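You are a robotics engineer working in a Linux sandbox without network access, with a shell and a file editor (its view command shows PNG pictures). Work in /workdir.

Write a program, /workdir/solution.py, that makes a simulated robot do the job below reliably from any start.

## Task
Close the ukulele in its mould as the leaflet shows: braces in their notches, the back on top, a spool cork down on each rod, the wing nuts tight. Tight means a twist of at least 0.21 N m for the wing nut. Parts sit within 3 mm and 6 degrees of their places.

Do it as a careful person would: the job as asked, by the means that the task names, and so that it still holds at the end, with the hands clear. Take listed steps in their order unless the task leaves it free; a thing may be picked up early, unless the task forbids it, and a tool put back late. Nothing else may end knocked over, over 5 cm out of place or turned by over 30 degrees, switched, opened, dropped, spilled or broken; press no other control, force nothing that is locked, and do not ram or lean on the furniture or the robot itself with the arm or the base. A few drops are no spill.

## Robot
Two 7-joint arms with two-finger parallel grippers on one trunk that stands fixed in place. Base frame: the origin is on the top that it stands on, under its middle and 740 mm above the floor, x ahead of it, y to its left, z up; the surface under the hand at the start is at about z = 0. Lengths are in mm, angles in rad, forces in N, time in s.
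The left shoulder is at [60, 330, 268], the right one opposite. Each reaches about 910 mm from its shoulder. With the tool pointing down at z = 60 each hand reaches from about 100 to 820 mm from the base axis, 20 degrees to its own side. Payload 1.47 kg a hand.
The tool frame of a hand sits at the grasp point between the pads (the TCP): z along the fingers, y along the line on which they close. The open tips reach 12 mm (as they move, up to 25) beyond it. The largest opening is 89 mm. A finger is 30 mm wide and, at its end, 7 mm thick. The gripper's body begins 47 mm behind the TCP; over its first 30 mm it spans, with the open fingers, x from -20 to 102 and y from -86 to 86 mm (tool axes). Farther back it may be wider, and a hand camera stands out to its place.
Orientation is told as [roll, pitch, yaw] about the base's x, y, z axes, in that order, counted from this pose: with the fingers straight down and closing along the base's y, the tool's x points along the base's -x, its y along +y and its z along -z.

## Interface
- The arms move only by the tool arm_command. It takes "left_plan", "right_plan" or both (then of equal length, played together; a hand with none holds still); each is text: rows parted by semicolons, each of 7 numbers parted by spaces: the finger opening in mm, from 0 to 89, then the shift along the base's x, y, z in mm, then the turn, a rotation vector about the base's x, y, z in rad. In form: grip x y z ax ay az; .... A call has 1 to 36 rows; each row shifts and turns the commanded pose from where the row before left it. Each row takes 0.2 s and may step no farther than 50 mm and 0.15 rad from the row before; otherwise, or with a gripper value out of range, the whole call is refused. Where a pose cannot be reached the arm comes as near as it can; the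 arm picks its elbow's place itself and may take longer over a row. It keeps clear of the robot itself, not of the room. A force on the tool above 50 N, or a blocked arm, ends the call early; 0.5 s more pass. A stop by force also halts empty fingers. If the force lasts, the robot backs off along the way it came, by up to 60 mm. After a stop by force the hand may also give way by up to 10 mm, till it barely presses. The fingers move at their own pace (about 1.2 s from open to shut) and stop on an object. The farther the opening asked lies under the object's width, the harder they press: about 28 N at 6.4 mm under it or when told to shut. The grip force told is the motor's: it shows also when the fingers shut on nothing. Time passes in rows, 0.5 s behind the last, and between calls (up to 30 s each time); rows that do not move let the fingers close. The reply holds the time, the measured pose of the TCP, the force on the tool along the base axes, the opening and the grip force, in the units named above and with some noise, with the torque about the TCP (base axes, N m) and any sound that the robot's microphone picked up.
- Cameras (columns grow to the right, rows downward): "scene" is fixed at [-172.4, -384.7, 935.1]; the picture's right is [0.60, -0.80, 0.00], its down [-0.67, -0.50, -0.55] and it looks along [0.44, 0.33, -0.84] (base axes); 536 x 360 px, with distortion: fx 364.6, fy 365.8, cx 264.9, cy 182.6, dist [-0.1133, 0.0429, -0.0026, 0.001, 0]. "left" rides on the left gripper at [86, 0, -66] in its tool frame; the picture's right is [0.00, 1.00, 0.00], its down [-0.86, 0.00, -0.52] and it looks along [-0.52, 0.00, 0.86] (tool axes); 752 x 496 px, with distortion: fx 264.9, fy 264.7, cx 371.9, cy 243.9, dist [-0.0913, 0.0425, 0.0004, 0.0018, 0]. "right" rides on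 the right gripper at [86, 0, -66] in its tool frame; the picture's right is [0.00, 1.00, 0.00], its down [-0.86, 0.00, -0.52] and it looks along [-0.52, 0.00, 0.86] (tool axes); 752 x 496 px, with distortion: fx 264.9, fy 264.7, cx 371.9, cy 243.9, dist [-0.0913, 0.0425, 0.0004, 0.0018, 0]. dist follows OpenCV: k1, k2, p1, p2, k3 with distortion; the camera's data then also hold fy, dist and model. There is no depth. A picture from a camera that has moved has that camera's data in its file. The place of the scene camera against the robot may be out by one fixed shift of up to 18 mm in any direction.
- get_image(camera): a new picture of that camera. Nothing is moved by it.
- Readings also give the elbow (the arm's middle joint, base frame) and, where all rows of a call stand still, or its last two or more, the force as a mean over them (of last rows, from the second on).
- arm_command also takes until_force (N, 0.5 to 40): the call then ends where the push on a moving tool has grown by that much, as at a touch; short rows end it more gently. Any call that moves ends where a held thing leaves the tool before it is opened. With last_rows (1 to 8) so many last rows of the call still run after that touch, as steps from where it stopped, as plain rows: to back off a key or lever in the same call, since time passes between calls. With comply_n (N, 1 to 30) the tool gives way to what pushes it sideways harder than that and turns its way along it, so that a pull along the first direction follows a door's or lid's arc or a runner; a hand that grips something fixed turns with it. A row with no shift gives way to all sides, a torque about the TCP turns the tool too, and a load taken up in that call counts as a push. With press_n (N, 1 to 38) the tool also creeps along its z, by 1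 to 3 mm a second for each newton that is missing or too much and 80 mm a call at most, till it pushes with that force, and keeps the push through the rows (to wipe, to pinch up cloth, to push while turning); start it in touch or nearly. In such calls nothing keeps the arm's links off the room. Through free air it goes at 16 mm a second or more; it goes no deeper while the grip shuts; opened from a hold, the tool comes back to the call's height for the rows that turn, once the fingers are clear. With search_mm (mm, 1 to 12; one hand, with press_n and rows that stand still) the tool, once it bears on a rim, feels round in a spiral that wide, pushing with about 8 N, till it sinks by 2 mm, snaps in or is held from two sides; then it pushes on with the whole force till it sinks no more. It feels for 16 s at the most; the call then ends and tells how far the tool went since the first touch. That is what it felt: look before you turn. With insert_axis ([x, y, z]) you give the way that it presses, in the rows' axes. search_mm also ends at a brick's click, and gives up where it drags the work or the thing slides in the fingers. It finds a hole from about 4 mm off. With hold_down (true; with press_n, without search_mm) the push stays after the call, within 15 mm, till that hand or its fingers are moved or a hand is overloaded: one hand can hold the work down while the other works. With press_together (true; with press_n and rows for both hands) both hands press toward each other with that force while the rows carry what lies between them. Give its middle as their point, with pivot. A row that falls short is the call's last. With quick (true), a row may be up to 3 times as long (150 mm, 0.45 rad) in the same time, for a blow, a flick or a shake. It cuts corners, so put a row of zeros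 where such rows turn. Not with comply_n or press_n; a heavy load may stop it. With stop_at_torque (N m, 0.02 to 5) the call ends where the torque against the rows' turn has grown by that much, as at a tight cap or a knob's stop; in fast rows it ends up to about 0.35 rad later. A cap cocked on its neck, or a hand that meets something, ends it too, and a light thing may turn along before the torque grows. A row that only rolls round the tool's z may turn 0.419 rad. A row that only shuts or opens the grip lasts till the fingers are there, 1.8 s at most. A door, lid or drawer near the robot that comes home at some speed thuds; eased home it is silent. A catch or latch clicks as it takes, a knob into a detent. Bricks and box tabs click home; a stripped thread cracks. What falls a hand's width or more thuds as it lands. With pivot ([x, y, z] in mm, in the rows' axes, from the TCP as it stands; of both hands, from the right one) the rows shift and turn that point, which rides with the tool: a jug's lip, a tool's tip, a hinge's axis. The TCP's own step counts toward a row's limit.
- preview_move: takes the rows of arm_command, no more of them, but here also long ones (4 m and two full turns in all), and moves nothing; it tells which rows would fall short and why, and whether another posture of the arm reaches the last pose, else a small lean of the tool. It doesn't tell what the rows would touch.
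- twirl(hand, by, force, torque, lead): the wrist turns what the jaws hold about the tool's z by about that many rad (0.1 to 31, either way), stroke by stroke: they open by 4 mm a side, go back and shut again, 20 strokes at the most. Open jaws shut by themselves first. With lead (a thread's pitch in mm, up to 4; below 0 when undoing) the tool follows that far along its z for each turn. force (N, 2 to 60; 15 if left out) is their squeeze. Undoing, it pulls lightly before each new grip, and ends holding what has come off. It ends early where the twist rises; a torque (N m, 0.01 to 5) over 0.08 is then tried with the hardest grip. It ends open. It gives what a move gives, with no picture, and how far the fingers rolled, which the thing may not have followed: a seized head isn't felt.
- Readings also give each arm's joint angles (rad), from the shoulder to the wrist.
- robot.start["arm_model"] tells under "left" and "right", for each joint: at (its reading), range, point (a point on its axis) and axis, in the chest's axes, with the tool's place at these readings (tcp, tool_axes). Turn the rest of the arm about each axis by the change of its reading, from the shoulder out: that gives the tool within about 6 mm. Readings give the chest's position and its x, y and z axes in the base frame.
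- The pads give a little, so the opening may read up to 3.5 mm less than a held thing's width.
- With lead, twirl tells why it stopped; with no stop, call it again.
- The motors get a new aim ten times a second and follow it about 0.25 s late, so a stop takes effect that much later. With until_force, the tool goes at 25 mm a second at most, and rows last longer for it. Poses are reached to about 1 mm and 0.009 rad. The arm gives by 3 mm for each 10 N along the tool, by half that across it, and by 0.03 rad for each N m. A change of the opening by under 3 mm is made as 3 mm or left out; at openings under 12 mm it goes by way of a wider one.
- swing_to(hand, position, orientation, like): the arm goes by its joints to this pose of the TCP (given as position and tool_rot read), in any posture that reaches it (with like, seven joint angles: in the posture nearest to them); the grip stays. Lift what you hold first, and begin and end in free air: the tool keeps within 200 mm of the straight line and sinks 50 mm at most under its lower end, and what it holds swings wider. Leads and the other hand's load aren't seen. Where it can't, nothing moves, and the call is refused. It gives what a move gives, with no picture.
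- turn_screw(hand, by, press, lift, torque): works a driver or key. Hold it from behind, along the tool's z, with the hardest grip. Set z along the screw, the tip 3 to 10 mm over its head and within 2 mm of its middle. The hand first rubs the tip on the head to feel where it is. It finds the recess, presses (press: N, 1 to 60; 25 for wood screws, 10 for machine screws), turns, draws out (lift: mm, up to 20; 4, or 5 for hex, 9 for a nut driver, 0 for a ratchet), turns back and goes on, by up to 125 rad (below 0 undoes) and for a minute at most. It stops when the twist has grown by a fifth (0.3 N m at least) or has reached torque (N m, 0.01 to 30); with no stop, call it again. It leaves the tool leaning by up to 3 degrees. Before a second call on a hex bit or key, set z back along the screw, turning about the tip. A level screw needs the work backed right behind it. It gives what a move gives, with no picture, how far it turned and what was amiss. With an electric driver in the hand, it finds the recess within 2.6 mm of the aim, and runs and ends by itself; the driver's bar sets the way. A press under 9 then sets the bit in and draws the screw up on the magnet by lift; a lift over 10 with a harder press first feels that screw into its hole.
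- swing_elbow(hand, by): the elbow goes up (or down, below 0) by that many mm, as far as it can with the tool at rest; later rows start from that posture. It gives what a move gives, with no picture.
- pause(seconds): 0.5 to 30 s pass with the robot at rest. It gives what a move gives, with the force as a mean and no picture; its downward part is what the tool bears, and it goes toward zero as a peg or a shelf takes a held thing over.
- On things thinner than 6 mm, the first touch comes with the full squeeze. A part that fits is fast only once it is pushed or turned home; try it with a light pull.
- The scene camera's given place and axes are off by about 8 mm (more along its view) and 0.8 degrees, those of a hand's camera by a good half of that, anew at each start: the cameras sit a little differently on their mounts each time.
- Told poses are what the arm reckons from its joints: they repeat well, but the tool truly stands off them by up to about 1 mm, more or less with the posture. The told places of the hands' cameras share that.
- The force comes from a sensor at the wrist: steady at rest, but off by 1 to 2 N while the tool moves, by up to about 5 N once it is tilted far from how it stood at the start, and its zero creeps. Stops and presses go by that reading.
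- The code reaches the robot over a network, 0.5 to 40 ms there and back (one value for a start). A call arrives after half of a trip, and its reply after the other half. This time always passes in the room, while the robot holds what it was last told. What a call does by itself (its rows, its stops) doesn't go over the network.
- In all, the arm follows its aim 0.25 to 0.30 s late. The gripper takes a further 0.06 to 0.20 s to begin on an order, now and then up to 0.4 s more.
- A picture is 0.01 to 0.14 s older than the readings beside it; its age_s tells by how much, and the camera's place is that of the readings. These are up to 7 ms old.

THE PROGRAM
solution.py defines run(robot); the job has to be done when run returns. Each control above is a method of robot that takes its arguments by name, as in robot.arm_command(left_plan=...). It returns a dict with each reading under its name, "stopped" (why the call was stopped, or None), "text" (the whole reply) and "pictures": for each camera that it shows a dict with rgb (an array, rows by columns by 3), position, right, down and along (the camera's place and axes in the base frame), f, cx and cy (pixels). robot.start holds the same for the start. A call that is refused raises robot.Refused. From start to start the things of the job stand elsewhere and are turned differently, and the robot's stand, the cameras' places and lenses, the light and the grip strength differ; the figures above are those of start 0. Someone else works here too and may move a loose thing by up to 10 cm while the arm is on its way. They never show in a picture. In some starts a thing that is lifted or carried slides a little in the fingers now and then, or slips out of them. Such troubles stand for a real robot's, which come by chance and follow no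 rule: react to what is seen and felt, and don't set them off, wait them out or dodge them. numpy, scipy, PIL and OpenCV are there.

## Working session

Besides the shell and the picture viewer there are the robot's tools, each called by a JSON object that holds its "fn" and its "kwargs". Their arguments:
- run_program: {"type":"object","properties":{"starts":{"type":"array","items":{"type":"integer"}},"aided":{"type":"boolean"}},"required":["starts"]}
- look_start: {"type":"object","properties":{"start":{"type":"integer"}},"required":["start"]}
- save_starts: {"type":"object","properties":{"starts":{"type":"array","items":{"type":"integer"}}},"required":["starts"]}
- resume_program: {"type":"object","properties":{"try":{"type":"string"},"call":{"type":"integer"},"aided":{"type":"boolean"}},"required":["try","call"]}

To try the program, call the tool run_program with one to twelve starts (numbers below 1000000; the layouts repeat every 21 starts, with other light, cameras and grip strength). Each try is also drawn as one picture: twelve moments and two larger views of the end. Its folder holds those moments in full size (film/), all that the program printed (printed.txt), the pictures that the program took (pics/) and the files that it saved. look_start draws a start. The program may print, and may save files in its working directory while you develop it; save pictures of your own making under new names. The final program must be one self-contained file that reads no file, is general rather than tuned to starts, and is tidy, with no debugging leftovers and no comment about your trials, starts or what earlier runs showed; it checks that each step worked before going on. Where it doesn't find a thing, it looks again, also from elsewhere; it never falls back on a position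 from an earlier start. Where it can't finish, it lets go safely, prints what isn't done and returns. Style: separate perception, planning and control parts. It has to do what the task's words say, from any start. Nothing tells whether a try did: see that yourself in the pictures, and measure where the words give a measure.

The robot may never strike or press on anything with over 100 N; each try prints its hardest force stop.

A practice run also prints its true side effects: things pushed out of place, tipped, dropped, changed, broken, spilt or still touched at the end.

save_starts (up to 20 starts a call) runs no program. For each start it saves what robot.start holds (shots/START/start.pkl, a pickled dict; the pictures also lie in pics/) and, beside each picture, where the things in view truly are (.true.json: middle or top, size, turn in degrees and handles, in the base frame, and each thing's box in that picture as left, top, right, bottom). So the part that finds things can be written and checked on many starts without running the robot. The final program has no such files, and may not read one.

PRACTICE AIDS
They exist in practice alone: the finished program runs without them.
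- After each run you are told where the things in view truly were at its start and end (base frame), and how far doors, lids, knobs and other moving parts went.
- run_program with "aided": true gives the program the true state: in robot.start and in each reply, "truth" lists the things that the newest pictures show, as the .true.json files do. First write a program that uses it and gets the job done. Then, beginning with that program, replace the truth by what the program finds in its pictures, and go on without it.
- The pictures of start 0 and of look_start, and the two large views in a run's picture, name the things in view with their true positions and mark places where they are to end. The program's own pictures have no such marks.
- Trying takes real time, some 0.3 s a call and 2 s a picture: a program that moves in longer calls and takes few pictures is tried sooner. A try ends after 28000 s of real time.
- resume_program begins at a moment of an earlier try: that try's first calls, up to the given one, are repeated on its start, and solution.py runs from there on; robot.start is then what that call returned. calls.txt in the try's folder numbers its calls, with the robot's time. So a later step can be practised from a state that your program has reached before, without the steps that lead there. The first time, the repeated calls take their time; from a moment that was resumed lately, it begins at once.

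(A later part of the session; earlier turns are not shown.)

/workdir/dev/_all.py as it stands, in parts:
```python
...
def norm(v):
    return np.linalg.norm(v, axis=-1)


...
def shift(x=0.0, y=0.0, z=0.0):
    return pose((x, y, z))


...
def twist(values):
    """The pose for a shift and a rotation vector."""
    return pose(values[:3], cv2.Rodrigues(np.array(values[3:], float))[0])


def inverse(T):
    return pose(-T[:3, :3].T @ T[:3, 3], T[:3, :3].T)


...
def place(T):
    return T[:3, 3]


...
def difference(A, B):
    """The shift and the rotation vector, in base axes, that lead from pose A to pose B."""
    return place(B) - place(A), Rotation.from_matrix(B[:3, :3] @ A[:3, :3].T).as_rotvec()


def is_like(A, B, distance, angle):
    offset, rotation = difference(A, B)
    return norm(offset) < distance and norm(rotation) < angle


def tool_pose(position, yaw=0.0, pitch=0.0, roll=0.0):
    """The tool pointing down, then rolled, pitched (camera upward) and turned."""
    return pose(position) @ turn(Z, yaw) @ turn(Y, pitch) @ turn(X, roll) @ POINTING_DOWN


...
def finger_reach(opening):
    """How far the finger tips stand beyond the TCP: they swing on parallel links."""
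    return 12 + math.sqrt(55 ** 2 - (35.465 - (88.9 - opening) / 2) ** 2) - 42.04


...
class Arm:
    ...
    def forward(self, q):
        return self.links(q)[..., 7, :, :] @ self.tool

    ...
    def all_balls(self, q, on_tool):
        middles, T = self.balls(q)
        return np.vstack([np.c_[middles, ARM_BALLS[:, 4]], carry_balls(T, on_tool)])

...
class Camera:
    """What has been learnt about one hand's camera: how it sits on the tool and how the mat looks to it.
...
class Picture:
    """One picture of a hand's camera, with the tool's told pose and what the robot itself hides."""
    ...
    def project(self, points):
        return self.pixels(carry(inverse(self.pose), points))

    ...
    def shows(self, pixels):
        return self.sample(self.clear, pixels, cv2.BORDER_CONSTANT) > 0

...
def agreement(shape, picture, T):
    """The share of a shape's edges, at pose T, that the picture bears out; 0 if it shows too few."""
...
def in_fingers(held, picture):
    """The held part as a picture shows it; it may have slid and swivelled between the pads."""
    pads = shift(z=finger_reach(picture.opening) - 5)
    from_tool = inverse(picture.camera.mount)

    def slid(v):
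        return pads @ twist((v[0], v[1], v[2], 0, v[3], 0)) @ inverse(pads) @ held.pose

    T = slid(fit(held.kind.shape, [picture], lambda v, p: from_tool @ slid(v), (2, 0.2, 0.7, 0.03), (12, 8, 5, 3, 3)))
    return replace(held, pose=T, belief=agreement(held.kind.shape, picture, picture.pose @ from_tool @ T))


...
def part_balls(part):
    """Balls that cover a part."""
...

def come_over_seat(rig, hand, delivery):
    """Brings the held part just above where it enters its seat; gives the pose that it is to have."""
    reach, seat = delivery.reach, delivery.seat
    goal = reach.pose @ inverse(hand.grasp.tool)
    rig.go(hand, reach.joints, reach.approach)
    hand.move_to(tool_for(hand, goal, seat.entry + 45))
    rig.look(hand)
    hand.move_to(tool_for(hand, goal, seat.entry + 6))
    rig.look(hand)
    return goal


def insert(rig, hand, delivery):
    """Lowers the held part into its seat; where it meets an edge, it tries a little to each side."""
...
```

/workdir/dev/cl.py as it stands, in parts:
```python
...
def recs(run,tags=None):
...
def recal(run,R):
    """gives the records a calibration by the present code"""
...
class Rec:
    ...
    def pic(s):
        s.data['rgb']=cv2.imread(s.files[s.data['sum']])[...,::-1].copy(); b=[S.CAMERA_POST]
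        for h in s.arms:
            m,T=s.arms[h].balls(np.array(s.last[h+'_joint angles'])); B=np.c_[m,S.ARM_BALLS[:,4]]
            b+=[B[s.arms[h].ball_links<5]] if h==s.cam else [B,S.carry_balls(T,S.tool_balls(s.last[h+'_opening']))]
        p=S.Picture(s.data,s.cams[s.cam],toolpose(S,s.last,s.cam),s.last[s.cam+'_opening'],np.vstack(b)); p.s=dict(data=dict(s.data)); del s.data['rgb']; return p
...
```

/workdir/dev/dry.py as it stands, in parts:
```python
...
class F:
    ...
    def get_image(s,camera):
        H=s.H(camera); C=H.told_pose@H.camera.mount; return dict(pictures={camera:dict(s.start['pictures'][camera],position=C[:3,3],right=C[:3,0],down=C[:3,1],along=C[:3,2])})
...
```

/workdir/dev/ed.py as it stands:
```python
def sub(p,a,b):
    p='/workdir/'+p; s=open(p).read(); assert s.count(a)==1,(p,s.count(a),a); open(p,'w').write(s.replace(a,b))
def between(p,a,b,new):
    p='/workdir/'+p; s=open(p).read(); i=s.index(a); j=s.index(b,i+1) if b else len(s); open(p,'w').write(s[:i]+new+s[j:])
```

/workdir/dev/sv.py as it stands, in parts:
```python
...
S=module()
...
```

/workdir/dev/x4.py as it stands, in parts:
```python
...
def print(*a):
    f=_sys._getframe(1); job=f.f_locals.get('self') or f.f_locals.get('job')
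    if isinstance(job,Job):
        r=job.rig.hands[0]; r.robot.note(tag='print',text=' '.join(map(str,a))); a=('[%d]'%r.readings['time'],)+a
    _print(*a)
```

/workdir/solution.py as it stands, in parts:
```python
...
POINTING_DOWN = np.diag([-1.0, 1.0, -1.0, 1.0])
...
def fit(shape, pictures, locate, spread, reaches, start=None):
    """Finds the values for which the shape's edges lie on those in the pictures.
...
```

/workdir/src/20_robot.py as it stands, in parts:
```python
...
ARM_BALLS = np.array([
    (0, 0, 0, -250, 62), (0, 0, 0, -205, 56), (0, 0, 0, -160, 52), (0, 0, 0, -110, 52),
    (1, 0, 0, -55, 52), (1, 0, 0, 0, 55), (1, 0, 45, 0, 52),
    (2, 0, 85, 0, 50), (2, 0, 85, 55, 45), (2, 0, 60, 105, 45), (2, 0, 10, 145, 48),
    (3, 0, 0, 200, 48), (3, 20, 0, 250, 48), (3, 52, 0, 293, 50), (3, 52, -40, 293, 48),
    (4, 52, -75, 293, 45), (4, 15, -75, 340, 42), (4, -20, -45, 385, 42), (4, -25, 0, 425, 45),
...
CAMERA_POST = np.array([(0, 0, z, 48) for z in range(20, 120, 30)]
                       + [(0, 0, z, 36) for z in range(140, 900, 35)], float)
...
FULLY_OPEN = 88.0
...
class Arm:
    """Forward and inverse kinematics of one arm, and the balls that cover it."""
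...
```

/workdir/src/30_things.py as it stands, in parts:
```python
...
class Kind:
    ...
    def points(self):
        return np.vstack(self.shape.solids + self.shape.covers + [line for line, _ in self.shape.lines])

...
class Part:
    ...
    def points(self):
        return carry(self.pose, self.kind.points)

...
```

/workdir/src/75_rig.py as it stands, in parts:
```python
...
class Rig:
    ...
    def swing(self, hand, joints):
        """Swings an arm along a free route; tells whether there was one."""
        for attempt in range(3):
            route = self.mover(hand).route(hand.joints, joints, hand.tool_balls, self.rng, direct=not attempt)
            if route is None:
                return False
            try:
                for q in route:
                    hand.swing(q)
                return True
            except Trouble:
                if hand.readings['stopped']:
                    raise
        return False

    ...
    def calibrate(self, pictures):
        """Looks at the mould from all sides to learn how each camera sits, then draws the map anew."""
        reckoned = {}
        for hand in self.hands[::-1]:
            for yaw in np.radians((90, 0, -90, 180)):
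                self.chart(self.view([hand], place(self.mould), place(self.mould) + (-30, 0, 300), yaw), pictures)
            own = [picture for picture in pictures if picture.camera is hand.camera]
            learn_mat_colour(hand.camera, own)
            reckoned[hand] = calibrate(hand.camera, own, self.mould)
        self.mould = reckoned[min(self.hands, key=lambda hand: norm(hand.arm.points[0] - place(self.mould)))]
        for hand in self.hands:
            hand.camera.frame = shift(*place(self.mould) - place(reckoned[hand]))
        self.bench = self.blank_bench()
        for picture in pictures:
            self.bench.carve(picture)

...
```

```bash
cd /workdir
cat > src/70_hand.py <<'E'
# ======================================================================================
# Control: one hand
# ======================================================================================

class Trouble(Exception):
    """A step went otherwise than planned."""


class Refusal(Trouble):
    """The robot would not do what it was told, and nothing moved."""


class Hand:
    """One arm with its gripper and its camera. A held part has its pose in the tool frame."""

    def __init__(self, robot, name, readings):
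        self.robot, self.name, self.readings = robot, name, readings
        chest = pose(readings['chest position'], np.array(readings['chest axes']).T)
        self.arm = Arm(readings['arm_model'][name], chest, mirrored=name == 'left')
        self.camera = Camera()
        self.told_aim = self.told_pose
        self.grip = FULLY_OPEN
        self.held = self.grasp = None

    def reading(self, name):
        return np.array(self.readings[f'{self.name}_{name}'])

    @property
    def told_pose(self):
        roll, pitch, yaw = self.reading('tool_rot')
        return tool_pose(self.reading('position'), yaw, pitch, roll)

    @property
    def pose(self):
        return self.camera.frame @ self.told_pose

    @property
    def aim(self):
        """The pose that the arm was last told to take; the next rows count from there."""
        return self.camera.frame @ self.told_aim

    @property
    def joints(self):
        return self.reading('joint angles')

    @property
    def opening(self):
        return float(self.reading('opening'))

    @property
    def tool_balls(self):
        return np.vstack([tool_balls(self.opening)] + ([part_balls(self.held)] if self.held else []))

    @property
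    def balls(self):
        return self.arm.all_balls(self.joints, self.tool_balls)

    def call(self, control, **arguments):
        """Runs one of the robot's controls; gives why it was stopped, or None."""
        try:
            self.readings.update(getattr(self.robot, control)(**arguments))
        except self.robot.Refused as refusal:
            raise Refusal(f'{control} was refused: {refusal}') from refusal
        return self.readings['stopped']

    def check_hold(self):
        if self.held and self.opening < 1.5:
            raise Trouble(f'the {self.held.kind.name} has slipped out')

    def play(self, rows, **options):
        """Plays rows, each a shift and a rotation vector; gives why that was stopped, or None."""
        plan = '; '.join(' '.join(f'{value:.5f}' for value in (self.grip, *row)) for row in rows)
        stopped = self.call('arm_command', **{self.name + '_plan': plan}, **options)
        path, reached = [self.told_aim], self.told_pose
        for step in map(twist, np.repeat(rows, 20, 0) / 20):
            path.append(pose(place(path[-1]) + place(step), step[:3, :3] @ path[-1][:3, :3]))
        if stopped and 'until_force' in options:
            self.told_aim = min(path, key=lambda T: norm(place(T) - place(reached)))
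        else:
            self.told_aim = reached if stopped or 'press_n' in options else path[-1]
        if not is_like(self.told_aim, reached, 8, 0.1):
            self.told_aim = reached
        self.check_hold()
        return stopped

    def set_grip(self, opening):
        if opening != self.grip:
            self.grip = opening
            self.play(np.zeros((1, 6)))

    def glide(self, *targets, step=30.0, turn_step=0.12, **options):
        """Moves along straight lines, so many mm and rad a row; gives why it was stopped, or None."""
        rows = []
        for start, target in zip((self.aim,) + targets, targets):
            offset, rotation = difference(start, target)
            count = min(36 // len(targets), 1 + int(max(norm(offset) / step, norm(rotation) / turn_step)))
            rows += [np.r_[offset, rotation] / count] * count
        return self.play(rows, **options)

    def move_to(self, target, step=30.0):
        """Glides to a pose that has to be reached."""
        stopped = self.glide(target, step=step)
        if stopped or not is_like(self.pose, target, 4, 0.05):
            raise Trouble(f'the {self.name} hand fell short: {stopped}')

    def rise(self, height, step=30.0):
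        self.move_to(shift(z=height) @ self.aim, step)

    def feel_down(self, *targets, step, force):
        """Lowers the tool until it touches; gives how far above the last target it came to rest."""
        self.glide(*targets, step=step, until_force=force)
        return place(self.pose)[2] - place(targets[-1])[2]

    def mean(self, name, count=1):
        """A reading at rest, as the mean of several."""
        values = []
        for _ in range(count):
            self.play(np.zeros((1, 6)))
            values.append(self.reading(name))
        return np.mean(values, 0)

    def swing(self, joints):
        T = self.arm.forward(joints)
        angles = Rotation.from_matrix((T @ POINTING_DOWN)[:3, :3]).as_euler('xyz')
        stopped = self.call('swing_to', hand=self.name, position=place(T).tolist(), orientation=angles.tolist(),
                            like=joints.tolist())
        self.told_aim = T if is_like(T, self.told_pose, 3, 0.03) and not stopped else self.told_pose
        self.check_hold()
        if stopped:
            raise Trouble(f'the {self.name} arm was stopped: {stopped}')

    def picture(self, other_balls):
        data = self.robot.get_image(camera=self.name)['pictures'][self.name]
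        own_balls = self.balls[:len(ARM_BALLS)][self.arm.ball_links < 5]
        return Picture(data, self.camera, self.told_pose, self.opening, np.vstack([CAMERA_POST, own_balls, other_balls]))


E
python3 - <<'E'
import sys; sys.path.insert(0,'dev')
from ed import *
sub('src/75_rig.py','''            except Trouble:
                if hand.readings['stopped']:
                    raise
        return False''','''            except Refusal:
                continue
        return False''')
sub('src/75_rig.py','''        self.mould = reckoned[min(self.hands, key=lambda hand: norm(hand.arm.points[0] - place(self.mould)))]
''','''        nearest = reckoned[min(self.hands, key=lambda hand: norm(hand.arm.points[0] - place(self.mould)))]
        self.mould = shift(z=-place(nearest)[2]) @ nearest
''')
E
cat dev/c5.py; cat dev/c4.py | head -50
```

```text
import sys,time; sys.path.insert(0,'dev')
from load import *
S=module()
def prep(run,only=None):
    cams,P=pictures(S,run); t=time.time(); M={}
    for h in cams:
        Q=[p for p in P if p.s['cam']==h]
        if Q: S.learn_mat_colour(cams[h],Q)
    m=S.find_mould(P[::4]); print(run,'mould',S.place(m),np.degrees(S.heading(m)).round(1),round(time.time()-t,1))
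    for h in cams:
        Q=[p for p in P if p.s['cam']==h]
        if Q: M[h]=S.calibrate(cams[h],Q,m)
    return cams,P,M
def compare(n,parts,T=None):
    T=T or truths(n); T=[t for t in T if any(k in t['name'] for k in('e brace','t brace','g brace','back','spool','wing'))]; used=set()
    for p in parts:
        c=(p.points.min(0)+p.points.max(0))/2 if p.kind is not S.NUT else S.carry(p.pose,(0,0,8.5))
        if p.kind is S.BACK: c=S.place(p.pose)
        d=[np.linalg.norm(c[:2]-t['centre'][:2]) if p.kind.name in t['name'] else 999 for t in T]; i=int(np.argmin(d))
        tilt=np.degrees(np.arccos(min(1,p.spot[2,2])))
        if d[i]>12: print('   EXTRA',p.kind.name,c.round(0),p.rest,round(p.belief,2)); continue
        used.add(i); t=T[i]; y=np.degrees(S.heading(p.spot))-t['yaw']
        y=S.wrap(y-90,180) if p.kind in S.BRACES else S.wrap(y-90,360) if p.kind is S.BACK else 0 if p.kind is S.SPOOL else S.wrap(y,360)
        print('   ',p.kind.name,t['centre'],'d',(c-t['centre']).round(1),'yaw %.1f'%y,'rest',p.rest,'tilt %.0f/%d'%(tilt,t['tilt']),'belief %.2f'%p.belief)
    for i,t in enumerate(T):
        if i not in used: print('   MISSED',t['name'],t['centre'])
if __name__=='__main__':
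  for n in map(int,sys.argv[1:]):
    cams,P,M=prep(f'009_start{n}'); m=M['left']; Q=[p for p in P if p.s['tag']=='survey']
    def allowed(x): a=abs(S.carry(S.inverse(m),x)); return (a[0]>112 or a[1]>155) and a[1]<480
    parts=[]
    for k in(S.BRACES[0],S.BACK,S.SPOOL,S.NUT):
        t=time.time(); parts+=S.find_parts(k,Q,allowed); print(k.name,round(time.time()-t,1),end='; ')
    print(); compare(n,parts)
    st=shots(f'009_start{n}')[0]
    B=S.Bench([np.array([60,330,268.]),np.array([60,-330,268.])],P[0].robot_balls); t=time.time()
    for p in Q: B.carve(p)
    for p in parts: B.take_out(p)
    H=B.heights(m,parts); print('map',time.time()-t)
    idx=np.searchsorted(np.r_[0,S.LEVELS],H); im=cv2.applyColorMap((idx*13).astype(np.uint8),cv2.COLORMAP_TURBO); im[H>1000]=128
    cv2.imwrite(f'v/map{n}.png',im[::-1,::-1])
import sys,time; sys.path.insert(0,'dev')
from load import *
S=module()
def calibrated(run,c):
    cams,P=pictures(S,run)
    for h in cams:
        Q=[p for p in P if p.s['cam']==h]
        if not Q: continue
        M=S.shift(*c)
        v,share=S.fit(S.MOULD,Q,lambda v,p:S.inverse(p.told_pose@S.twist(v[3:]))@M@S.shift(v[0],v[1])@S.turn(S.Z,v[2]),[10,10,.1,4,4,6,.01,.01,.01],(14,10,6,4,3,2,2))
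        cams[h].correction=S.twist(v[3:])
    return pictures(S,run,cams)
if __name__=='__main__':
  for n,c in ((0,(308,90)),(8,(358,40)),(19,(358,140)),(14,(358,490))):
    cams,P=calibrated(f'009_start{n}',c); T=truths(n); st={}
    for h in cams:
        Q=[p for p in P if p.s['cam']==h]
        if not Q: continue
        L=np.concatenate([p.log[::4,::4][p.clear[::4,::4]>0] for p in Q]); u=L[:,2]-L[:,0]; hh=S.gaussian_filter1d(np.histogram(u,np.arange(-.5,1,.01))[0].astype(float),2)
        k=[i for i in range(1,len(hh)-1) if hh[i]>hh[i-1] and hh[i]>=hh[i+1] and hh[i]>.008*len(u)][-1]; mat=np.median(L[abs(u-(k*.01-.495))<.04],0)
        for p in Q:
            pts=[]
            for t in T:
                a=np.radians(t['yaw']); ex=np.array([np.cos(a),np.sin(a),0]); ey=np.array([-np.sin(a),np.cos(a),0]); cc=np.array(t['centre'],float)
                if 'brace' in t['name'] and t['size'][0]<15: pts+=[('brace',cc+ey*k+[0,0,t['size'][2]/2-1]) for k in(-20,20)]
                if 'spool' in t['name']: pts+=[('spool',cc+ey*k+[0,0,9]) for k in(-11,11)]
                if t['name']=='wing nut': pts+=[('nut',cc+ex*k-ey*2) for k in(-11,11)]
                if t['name']=='ukulele back': pts+=[('back',cc+ex*70+ey*k-[0,0,10]) for k in(-30,30)]
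                if 'knob' in t['name']: pts+=[('knob',cc)]
            pts+=[('board',np.array([c[0]+a,c[1]+b,14])) for a in(-100,100) for b in(-120,125)]+[('rest',np.array([c[0]-160,c[1]+b,4])) for b in(-100,100)]
            for name,x in pts:
                px=p.project(x[None])
                if p.shows(px)[0] and np.linalg.norm(x-p.pose[:3,3])<560:
                    d=p.sample(p.log,px)[0]-mat; st.setdefault(name,[]).append((d[0]-d[2],d[1]-(d[0]+d[2])/2,d[1]))
    print(n,np.exp(mat)-12)
    for k,v in sorted(st.items()): print('   ',k,len(v),np.percentile(v,[15,50,85],axis=0).T.round(2).tolist())
```

```bash
cd /workdir; cat > src/52_check.py <<'E'
# ======================================================================================
# Perception: closer looks
# ======================================================================================

def shows_enough(picture, part):
    return picture.shows(picture.project(part.points)).mean() > 0.3


def in_fingers(held, picture):
    """The held part as a picture shows it; it may have slid and swivelled between the pads."""
    pads = shift(z=finger_reach(picture.opening) - 5)
    from_tool = inverse(picture.camera.mount)

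    def slid(start, v):
        return pads @ twist((v[0], v[1], v[2], 0, v[3], 0)) @ inverse(pads) @ start

    def found_from(x):
        start = shift(x) @ held.pose
        T = slid(start, fit(held.kind.shape, [picture], lambda v, p: from_tool @ slid(start, v),
                            (2, 0.2, 0.5, 0.012), (10, 7, 5, 3, 3)))
        return replace(held, pose=T, belief=agreement(held.kind.shape, picture, picture.pose @ from_tool @ T))

    return max(map(found_from, (0, -3, 3, -7, 7)), key=lambda part: part.belief - norm(place(part.pose) - place(held.pose)) / 100)


def in_seat(part, picture):
    """How well a picture bears out that a part sits about where it was put."""
    values = fit(part.kind.shape, [picture], lambda v, p: inverse(p.pose) @ part.pose @ twist(v),
                 (0.7, 0.7, 0.5, 0.003, 0.003, 0.01), (4, 3, 2))
    return agreement(part.kind.shape, picture, part.pose @ twist(values))


E
cat > dev/h1.py <<'E'
import sys; sys.path.insert(0,'dev')
from cl import *
for run in sys.argv[1:]:
    R=recal(run,recs(run,['pick','come_over_seat']))
    for r in R:
        if not r.held or r.held.kind is S.NUT: continue
        p=r.pic(); t=time.time(); a=S.in_fingers(r.held,p); t=time.time()-t
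        d=lambda a,b:np.r_[S.place(a.pose)-S.place(b.pose),100*S.difference(b.pose,a.pose)[1][1]]
        s='%4.0f %-6s %-13s %.2f %s |'%(r.t,r.tag[:4],a.kind.name,a.belief,d(a,r.held).round(1))
        for x,z in((5,0),(-5,0),(0,3)):
            b=S.in_fingers(S.replace(r.held,pose=S.shift(x,0,z)@r.held.pose),p); s+=' %.2f %s'%(b.belief,d(b,a).round(1)[[0,2,3]])
        print(s)
E
export OMP_NUM_THREADS=1 OPENBLAS_NUM_THREADS=1; python3 dev/h1.py 015_start42 015_start24 2>&1 | cut -c1-170
```

```text
015_start42 {'left': ([307.78, 90.01, -0.37], -0.0002), 'right': ([307.64, 90.09, 0.8], -0.0002)}
 144 pick   short brace   0.86 [-0.5  0.1  0.1 -0.4] | 0.86 [-0.  -0.  -0.1] 0.86 [-0.  -0.  -0.1] 0.84 [-1.3  2.8 -0. ]
 151 come   short brace   0.51 [ 0.7 -0.1 -0.4 -0.4] | 0.52 [-0.   0.  -0.1] 0.52 [-0.   0.  -0.1] 0.47 [-1.3  3.2  0.9]
 152 come   short brace   0.52 [ 0.3 -0.3 -0.1 -1.7] | 0.52 [ 5.8  0.4 -0.8] 0.52 [ 0. -0.  0.] 0.50 [-1.8  2.3 -2.1]
 166 pick   long brace    0.85 [ 1.4 -0.1 -0.1  0.1] | 0.85 [ 0. -0.  0.] 0.85 [ 0. -0.  0.] 0.84 [-0.1  2.8  0.7]
 170 come   long brace    0.27 [ 1.1 -0.1 -0.  -0.5] | 0.29 [ 2.6  0.  -0.3] 0.23 [-6.  -0.1  0.5] 0.26 [-0.1  2.9  0.3]
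 171 come   long brace    0.32 [ 3.9 -0.  -0.1  2.2] | 0.33 [-0. -0.  0.] 0.32 [-0.  0. -0.] 0.33 [0.  2.8 0.6]
 206 pick   middle brace  0.88 [-1.3 -0.1  0.5 -2. ] | 0.88 [-0.  0. -0.] 0.88 [-0.  0. -0.] 0.96 [-1.2  2.8 -1.5]
 211 come   middle brace  0.48 [-0.7 -0.2 -0.1 -1.2] | 0.48 [-0.1  0.1 -0.1] 0.48 [-0.1  0.1 -0.1] 0.44 [-0.5  2.8  1.4]
 212 come   middle brace  0.47 [-0.3  0.  -0.2 -0.7] | 0.47 [ 0.  -0.   0.1] 0.47 [ 0.  -0.   0.1] 0.41 [-1.7  2.7 -1.6]
 247 pick   back          0.95 [ 0.1  0.1  0.6 -0.1] | 0.95 [ 0. -0. -0.] 0.95 [-0.  0.  0.] 0.88 [-0.1  0.8  0.7]
 252 come   back          0.93 [ 0.1  0.2  0.5 -0.1] | 0.93 [ 0. -0. -0.] 0.93 [-0.  0.  0.] 0.91 [-0.   0.5  0.3]
 253 come   back          0.85 [ 0.2  0.1  0.3 -0.2] | 0.85 [-0.  0.  0.] 0.85 [-0.  0.  0.] 0.89 [-0.   0.5  0.3]
 270 pick   spool         0.67 [ 2.4 -0.   0.7  0.2] | 0.65 [ 0.1 -0.1 -0.3] 0.66 [ 0.  -0.  -0.1] 0.67 [-0.8  1.1  1.5]
 273 come   spool         0.60 [ 2.8 -0.1  0.1 -1. ] | 0.60 [ 0. -0. -0.] 0.60 [ 0. -0. -0.] 0.60 [-1.1  1.1  0.8]
 274 come   spool         0.53 [ 4.3  0.1 -0.7  1.6] | 0.53 [ 0.1 -0.1  0.1] 0.48 [-1.9  1.4 -1.2] 0.55 [-5.4  4.3 -3. ]
 311 pick   spool         0.90 [ 1.7 -0.1  0.4  0.7] | 0.89 [ 0.1 -0.2  0. ] 0.90 [ 0.1 -0.1  0. ] 0.91 [-1.6  1.9 -1.7]
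 318 come   spool         0.63 [ 1.7  0.1  0.1 -0.5] | 0.60 [ 0.1 -0.1 -0. ] 0.63 [-0.  0.  0.] 0.68 [-1.6  1.9 -1.5]
 319 come   spool         0.73 [ 1.5 -0.3  0.2 -0.2] | 0.72 [ 0.1 -0.1 -0.1] 0.73 [-0.  0. -0.] 0.70 [-1.3  1.5 -1.2]
 339 pick   spool         0.70 [-1.   0.1 -0.2 -0.5] | 0.70 [ 0.2 -0.2  0.1] 0.69 [-0.1  0.1 -0. ] 0.65 [-2.4  2.3 -1.3]
 343 come   spool         1.00 [-1.2 -0.2  0.3  0.7] | 1.00 [ 0.1 -0.1  0.1] 1.00 [-0.5  0.6 -0. ] 1.00 [-1.8  2.2 -1.2]
 344 come   spool         0.99 [-1.3 -0.1  0.3 -0.7] | 0.99 [ 0.1 -0.1  0. ] 0.99 [-0.3  0.3 -0. ] 0.97 [-1.7  2.  -0.6]
 388 pick   spool         0.83 [ 0.5  0.1  0.3 -0.1] | 0.81 [ 0.1 -0.1 -0. ] 0.83 [-0.  0.  0.] 0.90 [-1.8  2.1 -1.9]
 394 come   spool         0.24 [0.2 0.  0.3 0.1] | 0.24 [ 0.1 -0.   0. ] 0.24 [-0.1  0.1 -0. ] 0.26 [-2.6  2.3 -0.7]
 395 come   spool         0.26 [-0.1  0.   0.5  0.3] | 0.24 [ 0.4 -0.3 -0.1] 0.26 [-0.1  0.1  0. ] 0.29 [-2.8  2.5 -0.8]
 423 pick   spool         0.00 [0. 0. 0. 0.] | 0.00 [5. 0. 0.] 0.00 [-5.  0.  0.] 0.00 [0. 3. 0.]
 427 come   spool         0.59 [-0.5 -0.   0.2  0.3] | 0.59 [ 0. -0.  0.] 0.60 [-0.  0. -0.] 0.55 [-1.5  1.9  0. ]
 428 come   spool         0.60 [-0.8 -0.1  0.  -1.6] | 0.60 [-0.  0. -0.] 0.60 [-0.1  0.1 -0.1] 0.64 [-1.6  1.9 -1.1]
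015_start24 {'left': ([357.65, 40.48, 0.35], 0.0005), 'right': ([357.82, 40.05, 0.47], 0.0012)}
 146 pick   long brace    0.75 [-0.1 -0.1  0.6 -2.4] | 0.76 [-0.  0. -0.] 0.76 [-0.  0. -0.] 0.73 [-0.3  2.3 -0.1]
 150 come   long brace    0.41 [ 1.3 -0.3  0.2 -1.1] | 0.44 [4.2 0.1 0.5] 0.36 [-5.7 -0.   0.3] 0.40 [-1.6  2.8  0.4]
 152 come   long brace    0.47 [ 0.2 -0.2  0.4 -1.4] | 0.50 [ 3.9 -0.7 -1. ] 0.47 [0. 0. 0.] 0.44 [-0.3  2.6  0.1]
 179 pick   middle brace  0.90 [-0.6  0.   0.1 -0.9] | 0.90 [ 0. -0.  0.] 0.90 [ 0. -0.  0.] 0.92 [-1.1  2.9 -0.3]
 184 come   middle brace  0.49 [ 0.2  0.   0.  -1.1] | 0.46 [3.9 0.  0.7] 0.49 [ 0.  -0.   0.1] 0.47 [-0.9  2.9  1. ]
 185 come   middle brace  0.39 [ 0.4 -0.4 -0.2  0.3] | 0.40 [ 4.3 -0.2  1.6] 0.39 [-0.   0.1 -0. ] 0.42 [-0.9  3.1  0.4]
 198 pick   short brace   0.79 [ 0.1 -0.1  0.3 -2.2] | 0.78 [-0.   0.  -0.1] 0.78 [-0.   0.  -0.1] 0.78 [-1.4  2.6  0. ]
 204 come   short brace   0.53 [ 1.2 -0.1 -0.2  1. ] | 0.53 [-0.  0. -0.] 0.53 [-0.  0. -0.] 0.50 [-2.6  2.9 -2.4]
 205 come   short brace   0.50 [ 0.6 -0.2  0.4  0. ] | 0.48 [ 5.1 -0.2 -1.1] 0.50 [ 0.1 -0.1  0.1] 0.48 [-1.9  2.3 -1.7]
 227 pick   back          0.69 [-0.2  0.3 -0.   0. ] | 0.68 [-0. -0.  0.] 0.68 [-0.2  0.1  0.1] 0.60 [-0.2  1.1  1. ]
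 234 come   back          0.88 [-0.2  0.3  0.1  0. ] | 0.88 [ 0. -0. -0.] 0.88 [-0.  0.  0.] 0.83 [-0.   0.3  0.2]
 235 come   back          0.84 [-0.1  0.3 -0.   0.2] | 0.84 [-0.  0.  0.] 0.83 [-0.  0.  0.] 0.81 [-0.2  0.5  0.4]
 256 pick   spool         0.96 [ 0.1 -0.1 -0.1 -0.4] | 0.95 [ 0.2 -0.2 -0.1] 0.96 [-0.2  0.2  0.2] 0.97 [-1.2  1.1 -0.5]
 263 come   spool         0.94 [-0.4 -0.1  0.4  0.9] | 0.93 [ 0.2 -0.2 -0.1] 0.95 [-0.2  0.2  0.1] 0.94 [-1.   1.  -0.7]
 264 come   spool         0.80 [-0.3  0.   0.2  0.7] | 0.79 [ 0.2 -0.2 -0.1] 0.81 [-0.3  0.2  0.1] 0.81 [-1.6  1.4 -0.9]
 285 pick   spool         0.80 [-0.3 -0.1 -0.5  0.3] | 0.80 [ 0. -0.  0.] 0.80 [-0.1  0.  -0. ] 0.70 [-1.9  1.9 -1.6]
 289 come   spool         0.71 [-1.1  0.1 -0.2 -1.3] | 0.69 [ 0.1 -0.1 -0. ] 0.74 [-0.2  0.1  0.2] 0.80 [-1.8  1.7 -2. ]
 290 come   spool         0.84 [-1.   0.  -0.2 -0.6] | 0.82 [ 0.1 -0.1 -0. ] 0.84 [-0.  0.  0.] 0.87 [-1.5  1.4 -0.9]
 309 pick   spool         0.87 [ 0.2 -0.1 -0.  -1.4] | 0.87 [ 0.1 -0.1 -0.1] 0.87 [-0.  0.  0.] 0.81 [-1.4  1.5 -0.6]
 314 come   spool         0.92 [ 0.6 -0.  -0.1 -0.4] | 0.92 [ 0.1 -0.1  0.1] 0.92 [-0.  0. -0.] 0.87 [-1.8  1.8 -1.2]
 315 come   spool         0.75 [ 0.9 -0.  -0.4 -0.3] | 0.75 [ 0. -0. -0.] 0.75 [ 0. -0. -0.] 0.70 [-1.9  2.  -1.2]
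 333 pick   spool         0.65 [-1.1 -0.1  0.9 -1.4] | 0.63 [ 0.1 -0.1 -0.1] 0.66 [-0.  0.  0.] 0.84 [-1.2  1.1 -0.8]
 337 come   spool         0.49 [-0.5  0.1 -0.5 -2.5] | 0.49 [ 0. -0.  0.] 0.49 [-0.  0. -0.] 0.54 [-1.5  2.4  0.6]
 338 come   spool         0.51 [-0.6 -0.1  0.3 -0.8] | 0.48 [ 0.1 -0.1 -0.1] 0.51 [-0.  0.  0.] 0.60 [-1.8  1.7 -1.5]
 356 pick   spool         0.58 [ 1.  -0.  -0.1  0.1] | 0.58 [ 0.1 -0.   0.1] 0.58 [-0.  0.  0.] 0.62 [-1.7  2.1  1.3]
 362 come   spool         0.53 [ 0.9 -0.  -0.  -0.1] | 0.52 [ 0.2 -0.2 -0.1] 0.53 [ 0.1 -0.1 -0. ] 0.49 [-1.6  1.8 -0.4]
 363 come   spool         0.32 [ 1.  -0.  -0.   0.6] | 0.32 [ 0.7 -0.6  0.2] 0.33 [-0.2  0.1  0. ] 0.37 [-2.4  2.2  0.4]
 435 pick   spool         0.76 [ 0.4 -0.   0.3 -0.8] | 0.76 [ 0.1 -0.1 -0.1] 0.76 [ 0. -0. -0.] 0.76 [-1.4  1.6 -0.3]
 438 come   spool         0.54 [ 0.6 -0.   0.  -0.8] | 0.54 [ 0.2 -0.2 -0.1] 0.54 [ 0.1 -0.1 -0. ] 0.54 [-1.4  1.4  0.2]
 439 come   spool         0.34 [0.7 0.  0.1 0.4] | 0.34 [ 0. -0. -0.] 0.34 [-0.1  0.1  0.1] 0.37 [-2.6  2.4  0.6]
```

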